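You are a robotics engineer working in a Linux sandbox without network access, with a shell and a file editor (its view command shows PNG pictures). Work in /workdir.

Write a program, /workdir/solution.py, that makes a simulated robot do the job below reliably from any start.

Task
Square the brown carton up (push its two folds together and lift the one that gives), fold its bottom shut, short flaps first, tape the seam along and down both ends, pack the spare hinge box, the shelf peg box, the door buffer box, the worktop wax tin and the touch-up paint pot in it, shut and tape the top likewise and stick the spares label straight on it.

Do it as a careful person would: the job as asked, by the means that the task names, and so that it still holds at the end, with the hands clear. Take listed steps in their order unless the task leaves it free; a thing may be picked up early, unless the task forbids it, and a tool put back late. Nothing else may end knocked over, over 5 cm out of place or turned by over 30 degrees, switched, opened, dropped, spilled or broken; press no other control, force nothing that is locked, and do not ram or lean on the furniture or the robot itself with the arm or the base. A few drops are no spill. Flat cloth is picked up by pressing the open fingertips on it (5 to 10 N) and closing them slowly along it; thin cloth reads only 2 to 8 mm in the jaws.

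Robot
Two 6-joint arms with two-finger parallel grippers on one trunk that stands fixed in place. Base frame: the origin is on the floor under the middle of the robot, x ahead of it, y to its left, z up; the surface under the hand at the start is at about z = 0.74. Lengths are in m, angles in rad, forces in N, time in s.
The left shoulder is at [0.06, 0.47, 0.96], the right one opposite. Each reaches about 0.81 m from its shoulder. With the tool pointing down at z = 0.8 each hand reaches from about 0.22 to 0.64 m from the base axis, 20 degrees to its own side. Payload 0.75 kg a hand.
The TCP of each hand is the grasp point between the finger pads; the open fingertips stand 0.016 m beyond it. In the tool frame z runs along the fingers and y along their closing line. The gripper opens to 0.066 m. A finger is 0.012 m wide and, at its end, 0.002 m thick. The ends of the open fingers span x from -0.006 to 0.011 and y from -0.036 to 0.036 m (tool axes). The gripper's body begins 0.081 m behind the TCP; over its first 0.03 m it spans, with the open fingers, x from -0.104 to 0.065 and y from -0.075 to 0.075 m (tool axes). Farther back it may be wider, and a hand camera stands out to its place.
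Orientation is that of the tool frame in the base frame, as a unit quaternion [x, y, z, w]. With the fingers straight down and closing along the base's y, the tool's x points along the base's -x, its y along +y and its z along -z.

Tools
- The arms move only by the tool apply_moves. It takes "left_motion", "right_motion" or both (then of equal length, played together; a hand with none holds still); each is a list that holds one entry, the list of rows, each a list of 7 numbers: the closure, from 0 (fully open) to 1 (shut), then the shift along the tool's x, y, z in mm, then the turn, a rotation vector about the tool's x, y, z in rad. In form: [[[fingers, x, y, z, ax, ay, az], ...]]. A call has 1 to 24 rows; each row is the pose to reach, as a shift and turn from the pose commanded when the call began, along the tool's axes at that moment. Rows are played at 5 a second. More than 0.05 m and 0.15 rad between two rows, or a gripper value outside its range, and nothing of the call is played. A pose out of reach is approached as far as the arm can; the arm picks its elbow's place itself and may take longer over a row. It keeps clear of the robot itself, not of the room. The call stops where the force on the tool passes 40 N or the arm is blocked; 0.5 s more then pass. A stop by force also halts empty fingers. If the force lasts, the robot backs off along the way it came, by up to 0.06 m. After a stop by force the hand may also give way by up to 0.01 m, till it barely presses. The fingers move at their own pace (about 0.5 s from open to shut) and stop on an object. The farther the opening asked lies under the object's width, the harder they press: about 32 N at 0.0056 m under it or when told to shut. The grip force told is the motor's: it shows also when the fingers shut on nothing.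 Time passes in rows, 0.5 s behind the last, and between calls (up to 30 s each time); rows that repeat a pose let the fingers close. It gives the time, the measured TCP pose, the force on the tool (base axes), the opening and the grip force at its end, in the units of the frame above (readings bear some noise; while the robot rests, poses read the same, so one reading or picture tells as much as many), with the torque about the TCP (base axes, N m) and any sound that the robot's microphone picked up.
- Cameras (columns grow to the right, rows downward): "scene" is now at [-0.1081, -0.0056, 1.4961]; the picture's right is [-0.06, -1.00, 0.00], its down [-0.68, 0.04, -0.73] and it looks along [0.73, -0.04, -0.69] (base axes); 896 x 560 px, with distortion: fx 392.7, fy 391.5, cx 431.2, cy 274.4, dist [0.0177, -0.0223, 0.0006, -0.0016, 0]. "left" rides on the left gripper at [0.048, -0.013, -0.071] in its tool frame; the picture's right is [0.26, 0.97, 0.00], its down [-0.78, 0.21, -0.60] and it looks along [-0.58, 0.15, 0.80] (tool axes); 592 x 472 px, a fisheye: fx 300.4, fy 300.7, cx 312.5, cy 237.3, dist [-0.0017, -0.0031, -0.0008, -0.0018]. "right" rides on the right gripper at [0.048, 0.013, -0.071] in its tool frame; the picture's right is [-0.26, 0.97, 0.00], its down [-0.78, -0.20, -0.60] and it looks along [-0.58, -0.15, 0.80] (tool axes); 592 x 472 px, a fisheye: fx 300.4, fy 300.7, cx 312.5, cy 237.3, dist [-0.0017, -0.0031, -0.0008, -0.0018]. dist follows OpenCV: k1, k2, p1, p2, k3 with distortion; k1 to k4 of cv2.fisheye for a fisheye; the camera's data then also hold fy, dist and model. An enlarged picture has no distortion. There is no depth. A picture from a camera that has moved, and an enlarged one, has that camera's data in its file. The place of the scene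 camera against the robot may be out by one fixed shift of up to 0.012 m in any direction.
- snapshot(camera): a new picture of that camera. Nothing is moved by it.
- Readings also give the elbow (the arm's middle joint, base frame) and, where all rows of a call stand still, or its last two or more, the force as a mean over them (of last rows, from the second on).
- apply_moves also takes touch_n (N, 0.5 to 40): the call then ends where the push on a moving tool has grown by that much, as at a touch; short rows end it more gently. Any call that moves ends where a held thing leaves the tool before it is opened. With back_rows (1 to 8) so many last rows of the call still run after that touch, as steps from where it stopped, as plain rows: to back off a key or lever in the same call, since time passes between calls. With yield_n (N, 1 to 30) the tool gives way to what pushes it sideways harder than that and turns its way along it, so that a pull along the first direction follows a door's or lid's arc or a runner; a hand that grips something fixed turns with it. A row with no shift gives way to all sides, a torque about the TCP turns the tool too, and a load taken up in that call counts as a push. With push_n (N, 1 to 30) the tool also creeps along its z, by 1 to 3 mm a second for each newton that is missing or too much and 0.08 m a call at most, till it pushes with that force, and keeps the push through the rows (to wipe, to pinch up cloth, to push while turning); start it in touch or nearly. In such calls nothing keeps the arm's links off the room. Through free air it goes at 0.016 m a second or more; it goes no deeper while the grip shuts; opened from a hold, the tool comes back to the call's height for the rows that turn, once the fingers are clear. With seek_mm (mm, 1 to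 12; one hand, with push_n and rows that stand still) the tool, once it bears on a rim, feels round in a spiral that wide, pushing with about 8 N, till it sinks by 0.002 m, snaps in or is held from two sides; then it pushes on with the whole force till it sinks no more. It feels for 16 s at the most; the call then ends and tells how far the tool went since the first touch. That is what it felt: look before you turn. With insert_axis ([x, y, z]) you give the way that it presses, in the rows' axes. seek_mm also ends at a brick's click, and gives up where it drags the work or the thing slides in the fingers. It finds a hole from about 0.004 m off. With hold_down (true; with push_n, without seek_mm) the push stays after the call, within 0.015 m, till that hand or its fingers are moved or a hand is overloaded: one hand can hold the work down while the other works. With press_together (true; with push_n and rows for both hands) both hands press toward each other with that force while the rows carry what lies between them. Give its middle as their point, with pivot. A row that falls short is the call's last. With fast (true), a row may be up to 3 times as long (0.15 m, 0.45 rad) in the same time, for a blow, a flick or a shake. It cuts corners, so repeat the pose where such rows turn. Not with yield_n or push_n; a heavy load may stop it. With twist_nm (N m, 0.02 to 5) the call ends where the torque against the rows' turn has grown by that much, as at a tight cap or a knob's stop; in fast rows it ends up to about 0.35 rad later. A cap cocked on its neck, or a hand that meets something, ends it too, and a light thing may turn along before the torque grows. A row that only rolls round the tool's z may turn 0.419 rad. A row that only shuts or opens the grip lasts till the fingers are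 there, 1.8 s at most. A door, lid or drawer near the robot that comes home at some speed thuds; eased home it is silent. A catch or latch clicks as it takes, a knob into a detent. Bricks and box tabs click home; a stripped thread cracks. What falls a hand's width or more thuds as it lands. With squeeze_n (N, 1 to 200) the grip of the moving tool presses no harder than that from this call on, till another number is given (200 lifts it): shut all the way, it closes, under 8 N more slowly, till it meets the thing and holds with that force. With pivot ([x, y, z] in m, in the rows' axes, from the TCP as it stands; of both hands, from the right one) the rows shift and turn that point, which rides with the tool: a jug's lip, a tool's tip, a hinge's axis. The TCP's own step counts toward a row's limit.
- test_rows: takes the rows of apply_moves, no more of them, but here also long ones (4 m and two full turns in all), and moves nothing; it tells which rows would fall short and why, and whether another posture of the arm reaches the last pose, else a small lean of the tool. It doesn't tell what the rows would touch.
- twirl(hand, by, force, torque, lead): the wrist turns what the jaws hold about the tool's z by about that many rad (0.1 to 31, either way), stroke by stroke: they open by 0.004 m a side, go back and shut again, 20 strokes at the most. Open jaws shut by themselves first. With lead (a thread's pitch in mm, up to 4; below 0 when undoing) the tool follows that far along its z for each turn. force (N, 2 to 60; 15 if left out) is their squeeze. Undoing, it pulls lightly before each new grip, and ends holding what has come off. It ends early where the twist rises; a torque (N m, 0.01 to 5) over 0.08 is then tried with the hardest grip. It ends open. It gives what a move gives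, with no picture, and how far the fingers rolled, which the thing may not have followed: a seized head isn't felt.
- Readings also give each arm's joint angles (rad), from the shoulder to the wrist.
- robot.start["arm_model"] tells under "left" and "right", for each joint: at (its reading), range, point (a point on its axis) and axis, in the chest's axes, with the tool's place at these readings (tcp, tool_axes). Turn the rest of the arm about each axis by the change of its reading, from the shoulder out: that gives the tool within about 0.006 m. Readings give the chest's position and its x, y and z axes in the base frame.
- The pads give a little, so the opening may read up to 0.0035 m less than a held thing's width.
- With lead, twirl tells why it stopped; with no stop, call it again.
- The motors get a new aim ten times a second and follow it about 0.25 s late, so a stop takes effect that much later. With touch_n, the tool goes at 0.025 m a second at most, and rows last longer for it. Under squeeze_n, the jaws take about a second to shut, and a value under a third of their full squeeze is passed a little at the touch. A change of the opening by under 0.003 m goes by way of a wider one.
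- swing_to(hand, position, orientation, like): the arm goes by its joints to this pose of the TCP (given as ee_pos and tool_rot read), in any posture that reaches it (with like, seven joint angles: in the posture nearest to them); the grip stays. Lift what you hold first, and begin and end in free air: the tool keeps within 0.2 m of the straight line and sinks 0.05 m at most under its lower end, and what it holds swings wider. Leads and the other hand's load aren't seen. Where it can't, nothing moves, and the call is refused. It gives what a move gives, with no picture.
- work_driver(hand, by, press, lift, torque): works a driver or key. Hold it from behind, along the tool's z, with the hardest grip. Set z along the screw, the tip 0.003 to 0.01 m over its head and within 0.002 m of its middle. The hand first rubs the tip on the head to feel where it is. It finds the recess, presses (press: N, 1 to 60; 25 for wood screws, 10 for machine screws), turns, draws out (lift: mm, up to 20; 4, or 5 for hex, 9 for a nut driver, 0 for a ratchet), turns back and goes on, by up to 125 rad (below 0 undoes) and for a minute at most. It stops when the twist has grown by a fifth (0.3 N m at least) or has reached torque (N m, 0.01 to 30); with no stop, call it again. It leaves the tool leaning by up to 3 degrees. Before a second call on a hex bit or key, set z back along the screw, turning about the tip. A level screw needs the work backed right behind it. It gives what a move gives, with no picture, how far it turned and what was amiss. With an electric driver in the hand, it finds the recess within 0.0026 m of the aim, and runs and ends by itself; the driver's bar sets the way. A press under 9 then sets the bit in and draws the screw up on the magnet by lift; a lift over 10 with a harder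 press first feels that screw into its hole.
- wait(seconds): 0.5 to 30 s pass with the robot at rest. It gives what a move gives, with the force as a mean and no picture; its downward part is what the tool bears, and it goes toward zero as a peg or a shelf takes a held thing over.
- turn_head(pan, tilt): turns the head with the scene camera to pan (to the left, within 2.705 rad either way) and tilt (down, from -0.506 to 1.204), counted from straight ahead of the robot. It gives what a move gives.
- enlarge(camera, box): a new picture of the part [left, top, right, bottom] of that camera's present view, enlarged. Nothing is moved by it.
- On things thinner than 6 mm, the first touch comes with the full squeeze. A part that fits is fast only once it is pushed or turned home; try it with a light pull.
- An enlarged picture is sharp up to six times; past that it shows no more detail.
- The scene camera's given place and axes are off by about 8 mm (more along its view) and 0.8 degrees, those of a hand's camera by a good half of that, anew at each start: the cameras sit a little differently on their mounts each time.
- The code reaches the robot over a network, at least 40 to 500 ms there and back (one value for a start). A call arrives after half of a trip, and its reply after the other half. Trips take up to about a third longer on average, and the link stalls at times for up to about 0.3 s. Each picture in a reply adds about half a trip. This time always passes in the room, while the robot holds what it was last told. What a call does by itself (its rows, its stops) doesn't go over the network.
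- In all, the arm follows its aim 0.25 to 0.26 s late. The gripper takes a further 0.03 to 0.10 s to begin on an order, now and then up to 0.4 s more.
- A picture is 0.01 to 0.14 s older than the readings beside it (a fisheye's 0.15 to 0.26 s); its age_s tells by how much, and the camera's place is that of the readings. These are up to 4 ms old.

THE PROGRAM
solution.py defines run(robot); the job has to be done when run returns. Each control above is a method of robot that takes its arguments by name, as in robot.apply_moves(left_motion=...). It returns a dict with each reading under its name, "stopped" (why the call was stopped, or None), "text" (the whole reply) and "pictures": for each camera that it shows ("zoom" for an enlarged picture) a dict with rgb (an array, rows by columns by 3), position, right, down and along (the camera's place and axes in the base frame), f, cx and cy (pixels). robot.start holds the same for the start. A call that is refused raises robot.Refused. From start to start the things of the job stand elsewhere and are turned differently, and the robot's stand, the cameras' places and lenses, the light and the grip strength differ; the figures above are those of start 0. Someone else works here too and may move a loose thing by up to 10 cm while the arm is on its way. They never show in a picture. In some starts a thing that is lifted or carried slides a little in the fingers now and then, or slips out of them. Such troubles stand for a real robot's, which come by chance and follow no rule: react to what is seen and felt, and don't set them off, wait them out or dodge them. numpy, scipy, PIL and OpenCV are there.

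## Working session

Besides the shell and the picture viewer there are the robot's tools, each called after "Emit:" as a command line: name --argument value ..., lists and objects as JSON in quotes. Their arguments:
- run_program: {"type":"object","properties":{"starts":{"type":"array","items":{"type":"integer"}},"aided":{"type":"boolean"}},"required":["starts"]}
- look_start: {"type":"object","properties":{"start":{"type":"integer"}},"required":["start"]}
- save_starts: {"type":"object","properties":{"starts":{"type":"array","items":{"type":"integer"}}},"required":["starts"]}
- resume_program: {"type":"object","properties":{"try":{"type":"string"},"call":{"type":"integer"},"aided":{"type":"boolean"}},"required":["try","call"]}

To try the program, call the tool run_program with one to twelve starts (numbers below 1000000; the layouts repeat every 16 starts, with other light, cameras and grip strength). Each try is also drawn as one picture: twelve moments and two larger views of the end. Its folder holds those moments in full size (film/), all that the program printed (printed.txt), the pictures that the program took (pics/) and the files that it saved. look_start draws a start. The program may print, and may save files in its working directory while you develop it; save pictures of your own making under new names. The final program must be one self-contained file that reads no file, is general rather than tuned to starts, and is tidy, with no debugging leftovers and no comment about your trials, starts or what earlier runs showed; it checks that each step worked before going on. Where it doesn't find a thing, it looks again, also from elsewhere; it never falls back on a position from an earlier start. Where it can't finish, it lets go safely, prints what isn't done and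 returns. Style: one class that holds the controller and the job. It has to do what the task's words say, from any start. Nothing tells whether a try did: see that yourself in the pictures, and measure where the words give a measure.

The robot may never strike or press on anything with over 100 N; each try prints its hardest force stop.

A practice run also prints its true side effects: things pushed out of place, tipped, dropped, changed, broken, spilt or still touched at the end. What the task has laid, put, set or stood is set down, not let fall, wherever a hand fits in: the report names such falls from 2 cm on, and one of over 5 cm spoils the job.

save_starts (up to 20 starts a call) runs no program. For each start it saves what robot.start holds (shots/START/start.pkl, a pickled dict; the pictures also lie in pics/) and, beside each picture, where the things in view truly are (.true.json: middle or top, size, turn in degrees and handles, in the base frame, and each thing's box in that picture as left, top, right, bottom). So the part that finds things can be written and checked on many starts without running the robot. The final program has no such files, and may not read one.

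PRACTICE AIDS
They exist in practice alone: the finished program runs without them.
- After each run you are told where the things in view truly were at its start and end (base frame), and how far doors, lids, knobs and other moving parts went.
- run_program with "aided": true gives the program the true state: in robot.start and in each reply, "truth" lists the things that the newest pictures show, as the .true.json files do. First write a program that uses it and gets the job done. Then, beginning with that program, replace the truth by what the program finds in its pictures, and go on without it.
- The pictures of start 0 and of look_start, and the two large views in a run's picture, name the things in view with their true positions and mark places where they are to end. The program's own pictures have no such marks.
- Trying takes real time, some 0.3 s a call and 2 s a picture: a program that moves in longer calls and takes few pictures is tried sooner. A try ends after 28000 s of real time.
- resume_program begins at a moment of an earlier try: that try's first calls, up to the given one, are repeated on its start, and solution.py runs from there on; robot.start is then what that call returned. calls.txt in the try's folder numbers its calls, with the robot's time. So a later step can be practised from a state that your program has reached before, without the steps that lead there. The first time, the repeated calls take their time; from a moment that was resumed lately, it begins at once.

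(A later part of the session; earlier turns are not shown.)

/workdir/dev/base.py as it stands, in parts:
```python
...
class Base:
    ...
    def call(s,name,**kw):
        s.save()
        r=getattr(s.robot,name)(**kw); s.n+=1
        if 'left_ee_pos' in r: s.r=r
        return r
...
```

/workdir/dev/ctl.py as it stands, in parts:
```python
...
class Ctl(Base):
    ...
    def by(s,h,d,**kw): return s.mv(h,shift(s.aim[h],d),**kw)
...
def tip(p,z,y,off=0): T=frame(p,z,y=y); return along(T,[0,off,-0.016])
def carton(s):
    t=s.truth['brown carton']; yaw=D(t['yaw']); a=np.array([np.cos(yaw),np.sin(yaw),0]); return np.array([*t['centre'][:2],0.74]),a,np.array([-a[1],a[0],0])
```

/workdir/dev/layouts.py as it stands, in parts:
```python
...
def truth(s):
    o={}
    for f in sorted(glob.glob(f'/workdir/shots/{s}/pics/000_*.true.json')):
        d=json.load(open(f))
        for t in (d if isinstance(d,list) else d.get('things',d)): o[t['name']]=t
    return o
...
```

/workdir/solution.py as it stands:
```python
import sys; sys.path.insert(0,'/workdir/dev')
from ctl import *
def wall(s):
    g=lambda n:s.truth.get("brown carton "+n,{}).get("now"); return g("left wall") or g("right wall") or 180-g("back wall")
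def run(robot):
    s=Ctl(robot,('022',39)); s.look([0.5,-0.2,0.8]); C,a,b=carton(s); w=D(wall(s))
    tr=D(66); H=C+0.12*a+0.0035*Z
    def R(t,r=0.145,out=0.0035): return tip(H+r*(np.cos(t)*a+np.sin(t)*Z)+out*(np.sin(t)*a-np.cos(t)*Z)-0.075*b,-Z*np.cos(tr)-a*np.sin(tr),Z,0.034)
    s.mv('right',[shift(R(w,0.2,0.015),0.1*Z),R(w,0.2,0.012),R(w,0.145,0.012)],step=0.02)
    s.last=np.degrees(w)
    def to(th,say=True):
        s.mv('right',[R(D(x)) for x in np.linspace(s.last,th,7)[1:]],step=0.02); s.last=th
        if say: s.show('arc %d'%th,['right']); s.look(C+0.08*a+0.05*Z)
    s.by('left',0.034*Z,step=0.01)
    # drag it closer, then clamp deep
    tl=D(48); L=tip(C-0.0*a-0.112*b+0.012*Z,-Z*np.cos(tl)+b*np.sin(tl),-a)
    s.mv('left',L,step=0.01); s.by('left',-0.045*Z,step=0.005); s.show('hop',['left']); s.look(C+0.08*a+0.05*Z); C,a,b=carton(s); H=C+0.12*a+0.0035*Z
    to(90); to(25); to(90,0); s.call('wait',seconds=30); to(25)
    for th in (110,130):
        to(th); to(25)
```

Emit:
resume_program --try "022_start13" --call 39 --aided true

```text
start 13: the program crashed; ended at 52 s after 0 calls; force stops 0; side effects: spares carton front bottom is still touched; picture: runs/023_start13/film.png
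truly, at the start (base frame, m): brown carton middle [0.487, -0.142, 0.742], turned -112.0 degrees; spare hinge box middle [0.392, 0.192, 0.757], turned 100.0 degrees; brown carton inside top [0.445, -0.126, 0.828], turned -112.0 degrees; shelf peg box middle [0.338, 0.027, 0.753], turned -52.0 degrees; door buffer box middle [0.494, 0.179, 0.755], turned -62.0 degrees; worktop wax tin middle [0.37, 0.286, 0.753], turned -118.0 degrees; touch-up paint pot middle [0.48, 0.069, 0.765], turned -167.0 degrees; spares label middle [0.609, 0.121, 0.815], turned -94.0 degrees; brown carton left bottom flap middle [0.416, -0.076, 0.749], turned to 0.0 degrees (shut 90.0, open 0.0); brown carton front bottom flap middle [0.399, -0.107, 0.742], turned to 0.0 degrees (shut 90.0, open 0.0); brown carton back bottom flap middle [0.337, -0.265, 0.752], turned to 0.0 degrees (shut 90.0, open 0.0); brown carton left wall middle [0.499, -0.109, 0.749], turned to 2.0 degrees (shut 90.0, open 0.0); label feeder middle [0.635, 0.119, 0.777], turned -94.0 degrees; brown carton back wall middle [0.424, -0.3, 0.752], turned to 178.0 degrees (shut 90.0, open 0.0); brown carton left top flap middle [0.583, -0.143, 0.749], turned to 0.0 degrees (shut 90.0, open 0.0); brown carton front top flap middle [0.574, -0.177, 0.742], turned to 0.0 degrees (shut 90.0, open 0.0)
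truly, at the end (base frame, m): brown carton middle [0.537, -0.137, 0.742], turned -118.0 degrees; spare hinge box middle [0.392, 0.192, 0.757], turned 100.0 degrees; brown carton inside top [0.498, -0.116, 0.829], turned -118.0 degrees; shelf peg box middle [0.338, 0.027, 0.753], turned -52.0 degrees; door buffer box middle [0.494, 0.179, 0.755], turned -62.0 degrees; worktop wax tin middle [0.37, 0.286, 0.753], turned -118.0 degrees; touch-up paint pot middle [0.48, 0.069, 0.765], turned -167.0 degrees; spares label middle [0.609, 0.121, 0.815], turned -94.0 degrees; brown carton front bottom flap middle [0.454, -0.093, 0.742], turned to -0.1 degrees (shut 90.0, open 0.0); brown carton left bottom flap middle [0.477, -0.059, 0.774], turned to 0.8 degrees (shut 90.0, open 0.0); brown carton back bottom flap middle [0.378, -0.233, 0.804], turned to -0.7 degrees (shut 90.0, open 0.0); brown carton right bottom flap middle [0.362, -0.271, 0.772], turned to 1.2 degrees (shut 90.0, open 0.0); brown carton left wall middle [0.556, -0.101, 0.775], turned to 20.0 degrees (shut 90.0, open 0.0); brown carton back wall middle [0.461, -0.278, 0.804], turned to 160.0 degrees (shut 90.0, open 0.0); brown carton right wall middle [0.441, -0.314, 0.771], turned to 20.0 degrees (shut 90.0, open 0.0); brown carton front top flap middle [0.619, -0.182, 0.742], turned to 0.3 degrees (shut 90.0, open 0.0)
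truly, parts that move: brown carton left bottom flap turns from 90 (shut) to 0 (open) degrees: 0 at the start, 0 to 0.8 on the way, 0.8 at the end; brown carton front bottom flap turns from 90 (shut) to 0 (open) degrees: 0 at the start, -0.7 to 0 on the way, -0.1 at the end; brown carton back bottom flap turns from 90 (shut) to 0 (open) degrees: 0 at the start, -0.9 to 0 on the way, -0.7 at the end; brown carton left wall turns from 90 (shut) to 0 (open) degrees: 2 at the start, 2 to 80.1 on the way, 20 at the end; brown carton back wall turns from 90 (shut) to 0 (open) degrees: 178 at the start, 99.9 to 178 on the way, 160 at the end; brown carton left top flap turns from 90 (shut) to 0 (open) degrees: 0 at the start, 0 to 0 on the way, 0 at the end; brown carton front top flap turns from 90 (shut) to 0 (open) degrees: 0 at the start, 0 to 0.3 on the way, 0.3 at the end; brown carton back top flap turns from 90 (shut) to 0 (open) degrees: 0 at the start, 0 to 0 on the way, 0 at the end
Traceback (most recent call last):
  File "solution.py", line 6, in run
    s=Ctl(robot,('022',39)); s.look([0.5,-0.2,0.8]); C,a,b=carton(s); w=D(wall(s))
  File "/workdir/dev/ctl.py", line 22, in __init__
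    s.__dict__.update(pickle.loads(st[s.n]))
                                   ~~^^^^^
KeyError: 39
```

```bash
cd /workdir; dev/p 4; python3 dev/mont.py last zoom 5 300
```

```text
/workdir/runs/023_start13
Traceback (most recent call last):
/workdir/runs/023_start13 1 (300, 188)
```

View /workdir/tmp/m.png

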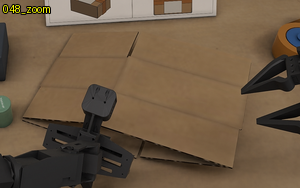

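```bash
cd /workdir; sed -i 's/s.__dict__.update(pickle.loads(st\[s.n\]))/s.__dict__.update(pickle.loads(st[max(k for k in st if k<=s.n)]))/' dev/ctl.py; python3 dev/dry.py 13 r
```

```text
dry ok 61
```

Emit:
resume_program --try "022_start13" --call 39 --aided true

```text
start 13: the program ran to its end; ended at 120 s after 22 calls; force stops 0; side effects: spares carton front bottom is still touched; spares carton back bottom is still touched; picture: runs/024_start13/film.png
truly, at the start (base frame, m): brown carton middle [0.487, -0.142, 0.742], turned -112.0 degrees; spare hinge box middle [0.392, 0.192, 0.757], turned 100.0 degrees; brown carton inside top [0.445, -0.126, 0.828], turned -112.0 degrees; shelf peg box middle [0.338, 0.027, 0.753], turned -52.0 degrees; door buffer box middle [0.494, 0.179, 0.755], turned -62.0 degrees; worktop wax tin middle [0.37, 0.286, 0.753], turned -118.0 degrees; touch-up paint pot middle [0.48, 0.069, 0.765], turned -167.0 degrees; spares label middle [0.609, 0.121, 0.815], turned -94.0 degrees; brown carton left bottom flap middle [0.416, -0.076, 0.749], turned to 0.0 degrees (shut 90.0, open 0.0); brown carton front bottom flap middle [0.399, -0.107, 0.742], turned to 0.0 degrees (shut 90.0, open 0.0); brown carton back bottom flap middle [0.337, -0.265, 0.752], turned to 0.0 degrees (shut 90.0, open 0.0); brown carton left wall middle [0.499, -0.109, 0.749], turned to 2.0 degrees (shut 90.0, open 0.0); label feeder middle [0.635, 0.119, 0.777], turned -94.0 degrees; brown carton back wall middle [0.424, -0.3, 0.752], turned to 178.0 degrees (shut 90.0, open 0.0); brown carton left top flap middle [0.583, -0.143, 0.749], turned to 0.0 degrees (shut 90.0, open 0.0); brown carton front top flap middle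 [0.574, -0.177, 0.742], turned to 0.0 degrees (shut 90.0, open 0.0)
truly, at the end (base frame, m): brown carton middle [0.545, -0.145, 0.742], turned -120.0 degrees; spare hinge box middle [0.392, 0.192, 0.757], turned 100.0 degrees; shelf peg box middle [0.338, 0.027, 0.753], turned -52.0 degrees; door buffer box middle [0.494, 0.179, 0.755], turned -62.0 degrees; worktop wax tin middle [0.37, 0.286, 0.753], turned -118.0 degrees; touch-up paint pot middle [0.48, 0.069, 0.765], turned -167.0 degrees; spares label middle [0.609, 0.121, 0.815], turned -94.0 degrees; brown carton front bottom flap middle [0.463, -0.098, 0.742], turned to -0.0 degrees (shut 90.0, open 0.0); brown carton right bottom flap middle [0.425, -0.172, 0.82], turned to 1.5 degrees (shut 90.0, open 0.0); brown carton right wall middle [0.503, -0.217, 0.821], turned to 116.2 degrees (shut 90.0, open 0.0); brown carton back bottom flap middle [0.501, -0.033, 0.898], turned to 0.1 degrees (shut 90.0, open 0.0); brown carton left bottom flap middle [0.546, 0.038, 0.819], turned to 0.7 degrees (shut 90.0, open 0.0); brown carton back wall middle [0.582, -0.08, 0.898], turned to 63.8 degrees (shut 90.0, open 0.0); brown carton front top flap middle [0.626, -0.192, 0.742], turned to 0.2 degrees (shut 90.0, open 0.0); brown carton right top flap middle [0.581, -0.262, 0.821], turned to -0.0 degrees (shut 90.0, open 0.0); brown carton left wall middle [0.624, -0.007, 0.819], turned to 116.2 degrees (shut 90.0, open 0.0)
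truly, parts that move: brown carton left bottom flap turns from 90 (shut) to 0 (open) degrees: 0 at the start, 0 to 0.8 on the way, 0.7 at the end; brown carton front bottom flap turns from 90 (shut) to 0 (open) degrees: 0 at the start, -0.1 to 0 on the way, -0 at the end; brown carton back bottom flap turns from 90 (shut) to 0 (open) degrees: 0 at the start, -1.2 to 0.1 on the way, 0.1 at the end; brown carton left wall turns from 90 (shut) to 0 (open) degrees: 2 at the start, 2 to 116.2 on the way, 116.2 at the end; brown carton back wall turns from 90 (shut) to 0 (open) degrees: 178 at the start, 50 to 178 on the way, 63.8 at the end; brown carton left top flap turns from 90 (shut) to 0 (open) degrees: 0 at the start, 0 to 0 on the way, 0 at the end; brown carton front top flap turns from 90 (shut) to 0 (open) degrees: 0 at the start, 0 to 0.3 on the way, 0.2 at the end; brown carton right bottom flap turns from 90 (shut) to 0 (open) degrees: 1.2 at the start, 1.1 to 2.5 on the way, 1.5 at the end
   T wall 20.0 | bot L0.8 R1.2 F-0.1 B-0.7 | top F0.3 | ([0.537, -0.137, 0.742], -118.0, 0)
[44] hop | l [ 0.436 -0.093  0.755] e[  8.3 -13.9  37.3] 3.8d F[-4.  7. 17.] g0.0
   T wall 20.2 | bot L0.8 R1.1 F-0.1 B-0.7 | top R-0.0 | ([0.544, -0.145, 0.742], -120.0, 0)
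[46] arc 90 | r [ 0.416 -0.217  0.924] e[-0.4 -2.3 -2.6] 0.8d F[-1. -2.  0.] g66.1
   T wall 90.4 | bot L0.8 R1.6 F-0.1 B-0.7 | top R-0.0 | ([0.544, -0.145, 0.742], -120.0, 0)
[48] arc 25 | r [ 0.351 -0.329  0.839] e[-1.  -1.7 -0.3] 0.6d F[1. 0. 0.] g66.1
   T wall 26.2 | bot L0.8 R1.3 F-0.0 B-0.7 | top R-0.0 | ([0.544, -0.145, 0.742], -120.0, 0)
[52] arc 25 | r [ 0.351 -0.327  0.838] e[-1.2  0.3 -0.7] 0.3d F[1. 0. 0.] g66.1
   T wall 66.6 | bot L0.7 R1.4 F-0.1 B-0.6 | top R-0.0 | ([0.545, -0.145, 0.742], -120.0, 0)
[54] arc 110 | r [ 0.441 -0.174  0.918] e[-0.4 -2.3 -1. ] 0.3d F[-2. -2.  1.] g66.1
   T wall 110.3 | bot L0.7 R1.7 F-0.0 B-0.6 | top R-0.0 F0.3 | ([0.545, -0.145, 0.742], -120.0, 0)
[56] arc 25 | r [ 0.351 -0.327  0.838] e[-1.4  0.1 -1.7] 0.2d F[1. 0. 2.] g66.1
   T wall 66.6 | bot L0.7 R1.4 F-0.1 B-0.6 | top R-0.0 | ([0.545, -0.145, 0.742], -120.0, 0)
[58] arc 130 | r [ 0.463 -0.136  0.895] e[-0.7 -2.4  0.6] 0.2d F[-2. -3.  1.] g66.1
   T wall 130.0 | bot L0.7 R2.5 F-0.0 B-1.2 | top R-0.0 F0.2 | ([0.545, -0.145, 0.742], -120.0, 0)
[60] arc 25 | r [ 0.35  -0.327  0.84 ] e[-2.4 -0.   0.3] 0.3d F[0. 0. 1.] g66.1
   T wall 116.2 | bot L0.7 R1.5 F-0.0 B0.1 | top R-0.0 F0.2 | ([0.545, -0.145, 0.742], -120.0, 0)
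```

```bash
cd /workdir; dev/p 3; python3 dev/mont.py last zoom 5 300
```

```text
/workdir/runs/024_start13
   T wall 20.0 | bot L0.8 R1.2 F-0.1 B-0.7 | top F0.3 | ([0.537, -0.137, 0.742], -118.0, 0)
[44] hop | l [ 0.436 -0.093  0.755] e[  8.3 -13.9  37.3] 3.8d F[-4.  7. 17.] g0.0
   T wall 20.2 | bot L0.8 R1.1 F-0.1 B-0.7 | top R-0.0 | ([0.544, -0.145, 0.742], -120.0, 0)
/workdir/runs/024_start13 10 (1500, 376)
```

View /workdir/tmp/m.png

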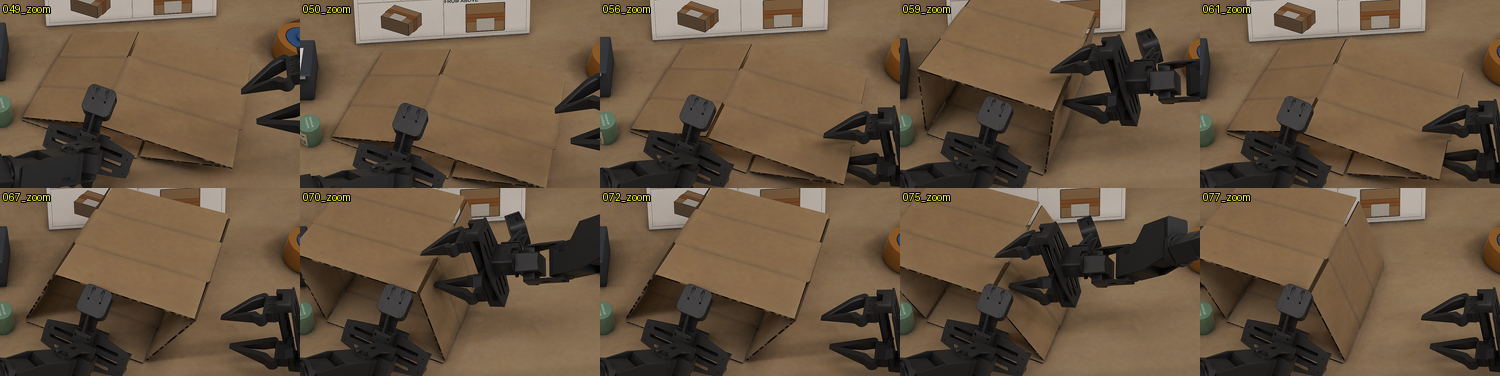

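```bash
cd /workdir; python3 - <<'E'
s=open('solution.py').read()
s=s.replace("tl=D(48); L=tip(C-0.0*a-0.112*b","tl=D(52); L=tip(C-0.02*a-0.122*b")
s=s.replace("""    to(90); to(25); to(90,0); s.call('wait',seconds=30); to(25)
    for th in (110,130):
        to(th); to(25)
""","""    def rel():
        to(20,0); s.look(C+0.08*a+0.05*Z)
    for th,t in ((90,0),(90,5),(90,30),(100,0),(110,0),(115,0),(120,0),(120,10)):
        to(th,0); print(th,t,end='')
        if t: s.call('wait',seconds=t)
        rel()
    s.call('wait',seconds=30); s.look(C+0.08*a+0.05*Z)
""")
open('solution.py','w').write(s)
E
python3 dev/dry.py 13 r
```

```text
dry ok 74
```

Emit:
resume_program --try "022_start13" --call 39 --aided true

```text
start 13: the program ran to its end; ended at 195 s after 35 calls; force stops 0; side effects: spares carton front bottom is still touched; picture: runs/025_start13/film.png
truly, at the start (base frame, m): brown carton middle [0.487, -0.142, 0.742], turned -112.0 degrees; spare hinge box middle [0.392, 0.192, 0.757], turned 100.0 degrees; brown carton inside top [0.445, -0.126, 0.828], turned -112.0 degrees; shelf peg box middle [0.338, 0.027, 0.753], turned -52.0 degrees; door buffer box middle [0.494, 0.179, 0.755], turned -62.0 degrees; worktop wax tin middle [0.37, 0.286, 0.753], turned -118.0 degrees; touch-up paint pot middle [0.48, 0.069, 0.765], turned -167.0 degrees; spares label middle [0.609, 0.121, 0.815], turned -94.0 degrees; brown carton left bottom flap middle [0.416, -0.076, 0.749], turned to 0.0 degrees (shut 90.0, open 0.0); brown carton front bottom flap middle [0.399, -0.107, 0.742], turned to 0.0 degrees (shut 90.0, open 0.0); brown carton back bottom flap middle [0.337, -0.265, 0.752], turned to 0.0 degrees (shut 90.0, open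 0.0); brown carton left wall middle [0.499, -0.109, 0.749], turned to 2.0 degrees (shut 90.0, open 0.0); label feeder middle [0.635, 0.119, 0.777], turned -94.0 degrees; brown carton back wall middle [0.424, -0.3, 0.752], turned to 178.0 degrees (shut 90.0, open 0.0); brown carton left top flap middle [0.583, -0.143, 0.749], turned to 0.0 degrees (shut 90.0, open 0.0); brown carton front top flap middle [0.574, -0.177, 0.742], turned to 0.0 degrees (shut 90.0, open 0.0)
truly, at the end (base frame, m): brown carton middle [0.537, -0.137, 0.742], turned -118.0 degrees; spare hinge box middle [0.392, 0.192, 0.757], turned 100.0 degrees; shelf peg box middle [0.338, 0.027, 0.753], turned -52.0 degrees; door buffer box middle [0.494, 0.179, 0.755], turned -62.0 degrees; worktop wax tin middle [0.37, 0.286, 0.753], turned -118.0 degrees; touch-up paint pot middle [0.478, 0.074, 0.765], turned -164.0 degrees; spares label middle [0.609, 0.121, 0.815], turned -94.0 degrees; brown carton front bottom flap middle [0.455, -0.093, 0.742], turned to -0.0 degrees (shut 90.0, open 0.0); brown carton right bottom flap middle [0.384, -0.231, 0.821], turned to 0.6 degrees (shut 90.0, open 0.0); brown carton left bottom flap middle [0.5, -0.017, 0.822], turned to 0.6 degrees (shut 90.0, open 0.0); brown carton right wall middle [0.463, -0.274, 0.821], turned to 66.7 degrees (shut 90.0, open 0.0); brown carton back bottom flap middle [0.423, -0.152, 0.9], turned to 1.5 degrees (shut 90.0, open 0.0); brown carton left wall middle [0.579, -0.06, 0.823], turned to 66.7 degrees (shut 90.0, open 0.0); brown carton back wall middle [0.505, -0.196, 0.902], turned to 113.3 degrees (shut 90.0, open 0.0); brown carton right top flap middle [0.542, -0.317, 0.821], turned to -0.0 degrees (shut 90.0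, open 0.0); brown carton front top flap middle [0.62, -0.182, 0.742], turned to 0.2 degrees (shut 90.0, open 0.0)
truly, parts that move: brown carton left bottom flap turns from 90 (shut) to 0 (open) degrees: 0 at the start, 0 to 0.8 on the way, 0.6 at the end; brown carton front bottom flap turns from 90 (shut) to 0 (open) degrees: 0 at the start, -0.1 to 0 on the way, -0 at the end; brown carton back bottom flap turns from 90 (shut) to 0 (open) degrees: 0 at the start, -0.7 to 1.8 on the way, 1.5 at the end; brown carton left wall turns from 90 (shut) to 0 (open) degrees: 2 at the start, 2 to 110.6 on the way, 66.7 at the end; brown carton back wall turns from 90 (shut) to 0 (open) degrees: 178 at the start, 59.4 to 178 on the way, 113.3 at the end; brown carton left top flap turns from 90 (shut) to 0 (open) degrees: 0 at the start, 0 to 0 on the way, 0 at the end; brown carton front top flap turns from 90 (shut) to 0 (open) degrees: 0 at the start, 0 to 0.3 on the way, 0.2 at the end; brown carton right bottom flap turns from 90 (shut) to 0 (open) degrees: 1.2 at the start, -0.1 to 1.5 on the way, 0.6 at the end
   T wall 20.0 | bot L0.8 R1.2 F-0.1 B-0.7 | top F0.3 | ([0.537, -0.137, 0.742], -118.0, 0)
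[44] hop | l [ 0.436 -0.072  0.755] e[  8.5 -16.1  37.7] 4.2d F[-5.  4. 18.] g0.0
   T wall 20.4 | bot L0.0 R1.2 F-0.1 B-0.7 | top R-0.0 | ([0.537, -0.137, 0.742], -118.0, 0)
90 0   T wall 24.5 | bot L-0.0 R1.3 F-0.0 B-0.7 | top R-0.0 | ([0.537, -0.137, 0.742], -118.0, 0)
90 5   T wall 33.9 | bot L-0.0 R1.3 F-0.0 B-0.6 | top R-0.0 | ([0.537, -0.137, 0.742], -118.0, 0)
90 30   T wall 35.9 | bot L-0.0 R1.3 F-0.0 B-0.6 | top R-0.0 | ([0.537, -0.137, 0.742], -118.0, 0)
100 0   T wall 36.8 | bot L-0.0 R1.4 F-0.0 B-0.6 | top R-0.0 | ([0.537, -0.137, 0.742], -118.0, 0)
110 0   T wall 38.9 | bot L0.0 R1.3 F-0.0 B0.4 | top R-0.0 | ([0.537, -0.137, 0.742], -118.0, 0)
115 0   T wall 39.3 | bot L0.4 R0.3 F-0.0 B1.7 | top R-0.0 | ([0.537, -0.137, 0.742], -118.0, 0)
120 0   T wall 39.3 | bot L0.6 R-0.1 F-0.0 B1.8 | top R-0.0 | ([0.537, -0.137, 0.742], -118.0, 0)
120 10   T wall 66.7 | bot L0.6 R0.7 F-0.0 B1.6 | top R-0.0 | ([0.537, -0.137, 0.742], -118.0, 0)
   T wall 66.7 | bot L0.6 R0.6 F-0.0 B1.5 | top R-0.0 | ([0.537, -0.137, 0.742], -118.0, 0)
```

```bash
cd /workdir; python3 dev/mont.py last -3 3 600
```

```text
/workdir/runs/025_start13 3 (1800, 377)
```

View /workdir/tmp/m.png

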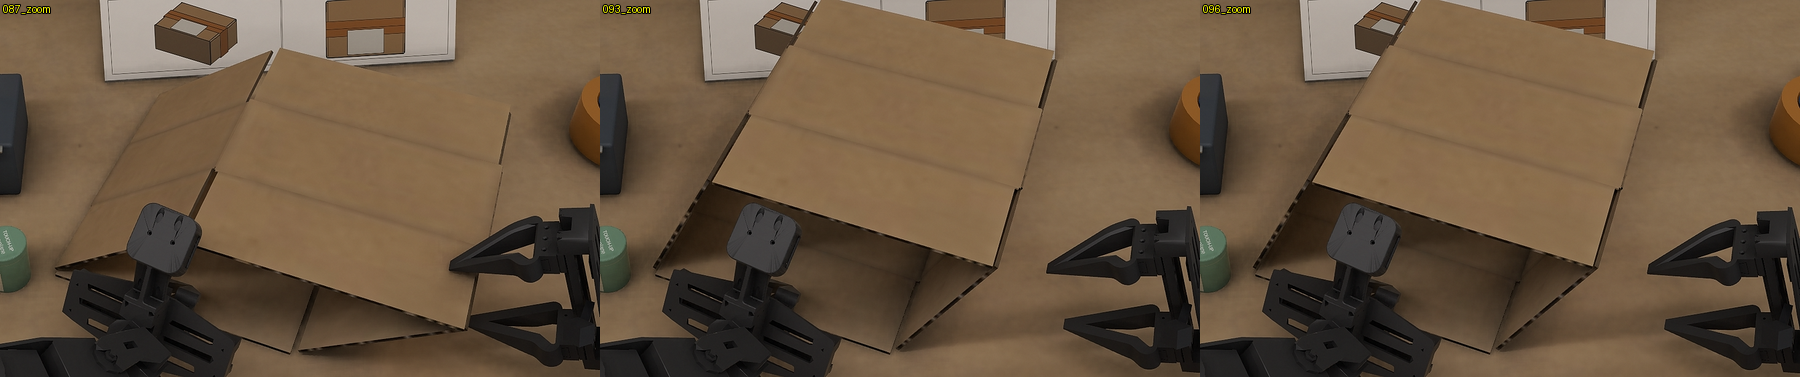

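```bash
cd /workdir; cat > solution.py <<'E'
import sys; sys.path.insert(0,'/workdir/dev')
from ctl import *
def run(robot):
    s=Ctl(robot,('025',74)); s.look([0.5,-0.2,0.8]); C,a,b=carton(s)
    s.by('left',0.043*Z,step=0.005); s.look(C+0.08*a+0.05*Z); s.by('left',-0.05*b,step=0.005); s.look(C+0.08*a+0.05*Z)
    s.call('wait',seconds=30); s.look(C+0.08*a+0.05*Z)
E
python3 dev/dry.py 13 r
```

```text
dry ok 81
```

Emit:
resume_program --try "025_start13" --call 74 --aided true

```text
start 13: the program ran to its end; ended at 231 s after 7 calls; force stops 0; side effects: none; picture: runs/026_start13/film.png
truly, at the start (base frame, m): brown carton middle [0.487, -0.142, 0.742], turned -112.0 degrees; spare hinge box middle [0.392, 0.192, 0.757], turned 100.0 degrees; brown carton inside top [0.445, -0.126, 0.828], turned -112.0 degrees; shelf peg box middle [0.338, 0.027, 0.753], turned -52.0 degrees; door buffer box middle [0.494, 0.179, 0.755], turned -62.0 degrees; worktop wax tin middle [0.37, 0.286, 0.753], turned -118.0 degrees; touch-up paint pot middle [0.48, 0.069, 0.765], turned -167.0 degrees; spares label middle [0.609, 0.121, 0.815], turned -94.0 degrees; brown carton left bottom flap middle [0.416, -0.076, 0.749], turned to 0.0 degrees (shut 90.0, open 0.0); brown carton front bottom flap middle [0.399, -0.107, 0.742], turned to 0.0 degrees (shut 90.0, open 0.0); brown carton back bottom flap middle [0.337, -0.265, 0.752], turned to 0.0 degrees (shut 90.0, open 0.0); brown carton left wall middle [0.499, -0.109, 0.749], turned to 2.0 degrees (shut 90.0, open 0.0); label feeder middle [0.635, 0.119, 0.777], turned -94.0 degrees; brown carton back wall middle [0.424, -0.3, 0.752], turned to 178.0 degrees (shut 90.0, open 0.0); brown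 carton left top flap middle [0.583, -0.143, 0.749], turned to 0.0 degrees (shut 90.0, open 0.0); brown carton front top flap middle [0.574, -0.177, 0.742], turned to 0.0 degrees (shut 90.0, open 0.0)
truly, at the end (base frame, m): brown carton middle [0.537, -0.137, 0.742], turned -118.0 degrees; spare hinge box middle [0.392, 0.192, 0.757], turned 100.0 degrees; shelf peg box middle [0.338, 0.027, 0.753], turned -52.0 degrees; door buffer box middle [0.494, 0.179, 0.755], turned -62.0 degrees; touch-up paint pot middle [0.479, 0.074, 0.765], turned -164.0 degrees; spares label middle [0.609, 0.121, 0.815], turned -94.0 degrees; brown carton front bottom flap middle [0.454, -0.092, 0.742], turned to -0.0 degrees (shut 90.0, open 0.0); brown carton right bottom flap middle [0.384, -0.231, 0.821], turned to 0.7 degrees (shut 90.0, open 0.0); brown carton right wall middle [0.463, -0.274, 0.821], turned to 66.3 degrees (shut 90.0, open 0.0); brown carton left bottom flap middle [0.499, -0.017, 0.822], turned to 0.6 degrees (shut 90.0, open 0.0); brown carton back bottom flap middle [0.422, -0.152, 0.9], turned to 1.5 degrees (shut 90.0, open 0.0); brown carton right top flap middle [0.542, -0.317, 0.821], turned to -0.0 degrees (shut 90.0, open 0.0); brown carton back wall middle [0.504, -0.197, 0.901], turned to 113.7 degrees (shut 90.0, open 0.0); brown carton left wall middle [0.578, -0.06, 0.822], turned to 66.3 degrees (shut 90.0, open 0.0); brown carton back top flap middle [0.587, -0.241, 0.901], turned to 0.0 degrees (shut 90.0, open 0.0); brown carton front top flap middle [0.619, -0.182, 0.742], turned to 0.2 degrees (shut 90.0, open 0.0)
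truly, parts that move: brown carton left bottom flap turns from 90 (shut) to 0 (open) degrees: 0 at the start, 0 to 0.8 on the way, 0.6 at the end; brown carton front bottom flap turns from 90 (shut) to 0 (open) degrees: 0 at the start, -0.1 to 0 on the way, -0 at the end; brown carton back bottom flap turns from 90 (shut) to 0 (open) degrees: 0 at the start, -0.7 to 1.9 on the way, 1.5 at the end; brown carton left wall turns from 90 (shut) to 0 (open) degrees: 2 at the start, 2 to 110.4 on the way, 66.3 at the end; brown carton back wall turns from 90 (shut) to 0 (open) degrees: 178 at the start, 59.2 to 178 on the way, 113.7 at the end; brown carton left top flap turns from 90 (shut) to 0 (open) degrees: 0 at the start, 0 to 0 on the way, 0 at the end; brown carton front top flap turns from 90 (shut) to 0 (open) degrees: 0 at the start, 0 to 0.3 on the way, 0.2 at the end; brown carton right bottom flap turns from 90 (shut) to 0 (open) degrees: 1.2 at the start, 0 to 1.5 on the way, 0.7 at the end
   T wall 67.1 | bot L0.6 R0.7 F-0.0 B1.5 | top R-0.0 | ([0.537, -0.137, 0.742], -118.0, 0)
   T wall 67.1 | bot L0.6 R0.7 F-0.0 B1.5 | top R-0.0 | ([0.537, -0.137, 0.742], -118.0, 0)
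   T wall 66.3 | bot L0.6 R0.7 F-0.0 B1.5 | top R-0.0 | ([0.537, -0.137, 0.742], -118.0, 0)
   T wall 66.3 | bot L0.6 R0.7 F-0.0 B1.5 | top R-0.0 | ([0.537, -0.137, 0.742], -118.0, 0)
```

```bash
cd /workdir; ls runs/00[2-7]*/pics | grep png | tr '\n' ' '; ls tmp; cd dev; python3 - <<'E'
from layouts import *
for s in range(16):
    t=truth(s).get('blue tape gun')
    if t: print(s,{k:v for k,v in t.items() if k not in('box','name')})
E
```

```text
000_left.png 000_right.png 000_scene.png 003_scene.png 004_zoom.png 005_zoom.png 006_zoom.png 007_zoom.png 008_zoom.png 009_zoom.png 010_zoom.png 000_left.png 000_right.png 000_scene.png 006_right.png 007_zoom.png 012_right.png 013_zoom.png 018_right.png 019_zoom.png 024_right.png 025_zoom.png 030_right.png 031_zoom.png 036_right.png 037_zoom.png 000_left.png 000_right.png 000_scene.png 010_scene.png 011_zoom.png 012_left.png 013_right.png 020_zoom.png 000_left.png 000_right.png 000_scene.png 009_scene.png 010_zoom.png 013_zoom.png 017_zoom.png 020_zoom.png 023_zoom.png 012_scene.png 013_zoom.png 015_zoom.png 017_zoom.png 021_zoom.png 025_zoom.png 027_zoom.png 000_left.png 000_right.png 000_scene.png 011_scene.png 012_zoom.png 015_zoom.png 017_zoom.png 018_zoom.png 019_zoom.png 024_zoom.png dry
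m.png
m0.png
m1.png
m2.png
m3.png
```

```bash
cd /workdir; python3 dev/mont.py 003 zoom 3 560; cd dev; python3 - <<'E'
from layouts import *
for s in range(16):
    for n,t in truth(s).items():
        if 'gun' in n or 'tape' in n: print(s,n,{k:v for k,v in t.items() if k not in('box','name')})
E
grep -o "[a-z ]*tape gun[^;]*" /workdir/runs/00[23]*/printed.txt | head -3; grep -rl "tape gun" /workdir/runs/*/pics/*.json /workdir/shots | head -3
```

```text
/workdir/runs/003_start0 6 (1680, 1120)
/workdir/runs/003_start0/printed.txt:blue tape gun', 'centre': [0.482, -0.564, 0.769], 'size': [0.307, 0.125, 0.058], 'yaw': 14.0, 'tilt': 0, 'foot_top_z': [0.74, 0.798], 'handles': [[0.396, -0.603, 0.769]]}
/workdir/runs/003_start0/printed.txt:blue tape gun', 'centre': [0.482, -0.564, 0.769], 'size': [0.307, 0.125, 0.058], 'yaw': 14.0, 'tilt': 0, 'foot_top_z': [0.74, 0.798], 'handles': [[0.396, -0.603, 0.769]]}
/workdir/runs/003_start0/printed.txt:blue tape gun', 'centre': [0.482, -0.564, 0.769], 'size': [0.307, 0.125, 0.058], 'yaw': 14.0, 'tilt': 0, 'foot_top_z': [0.74, 0.798], 'handles': [[0.396, -0.603, 0.769]]}
```

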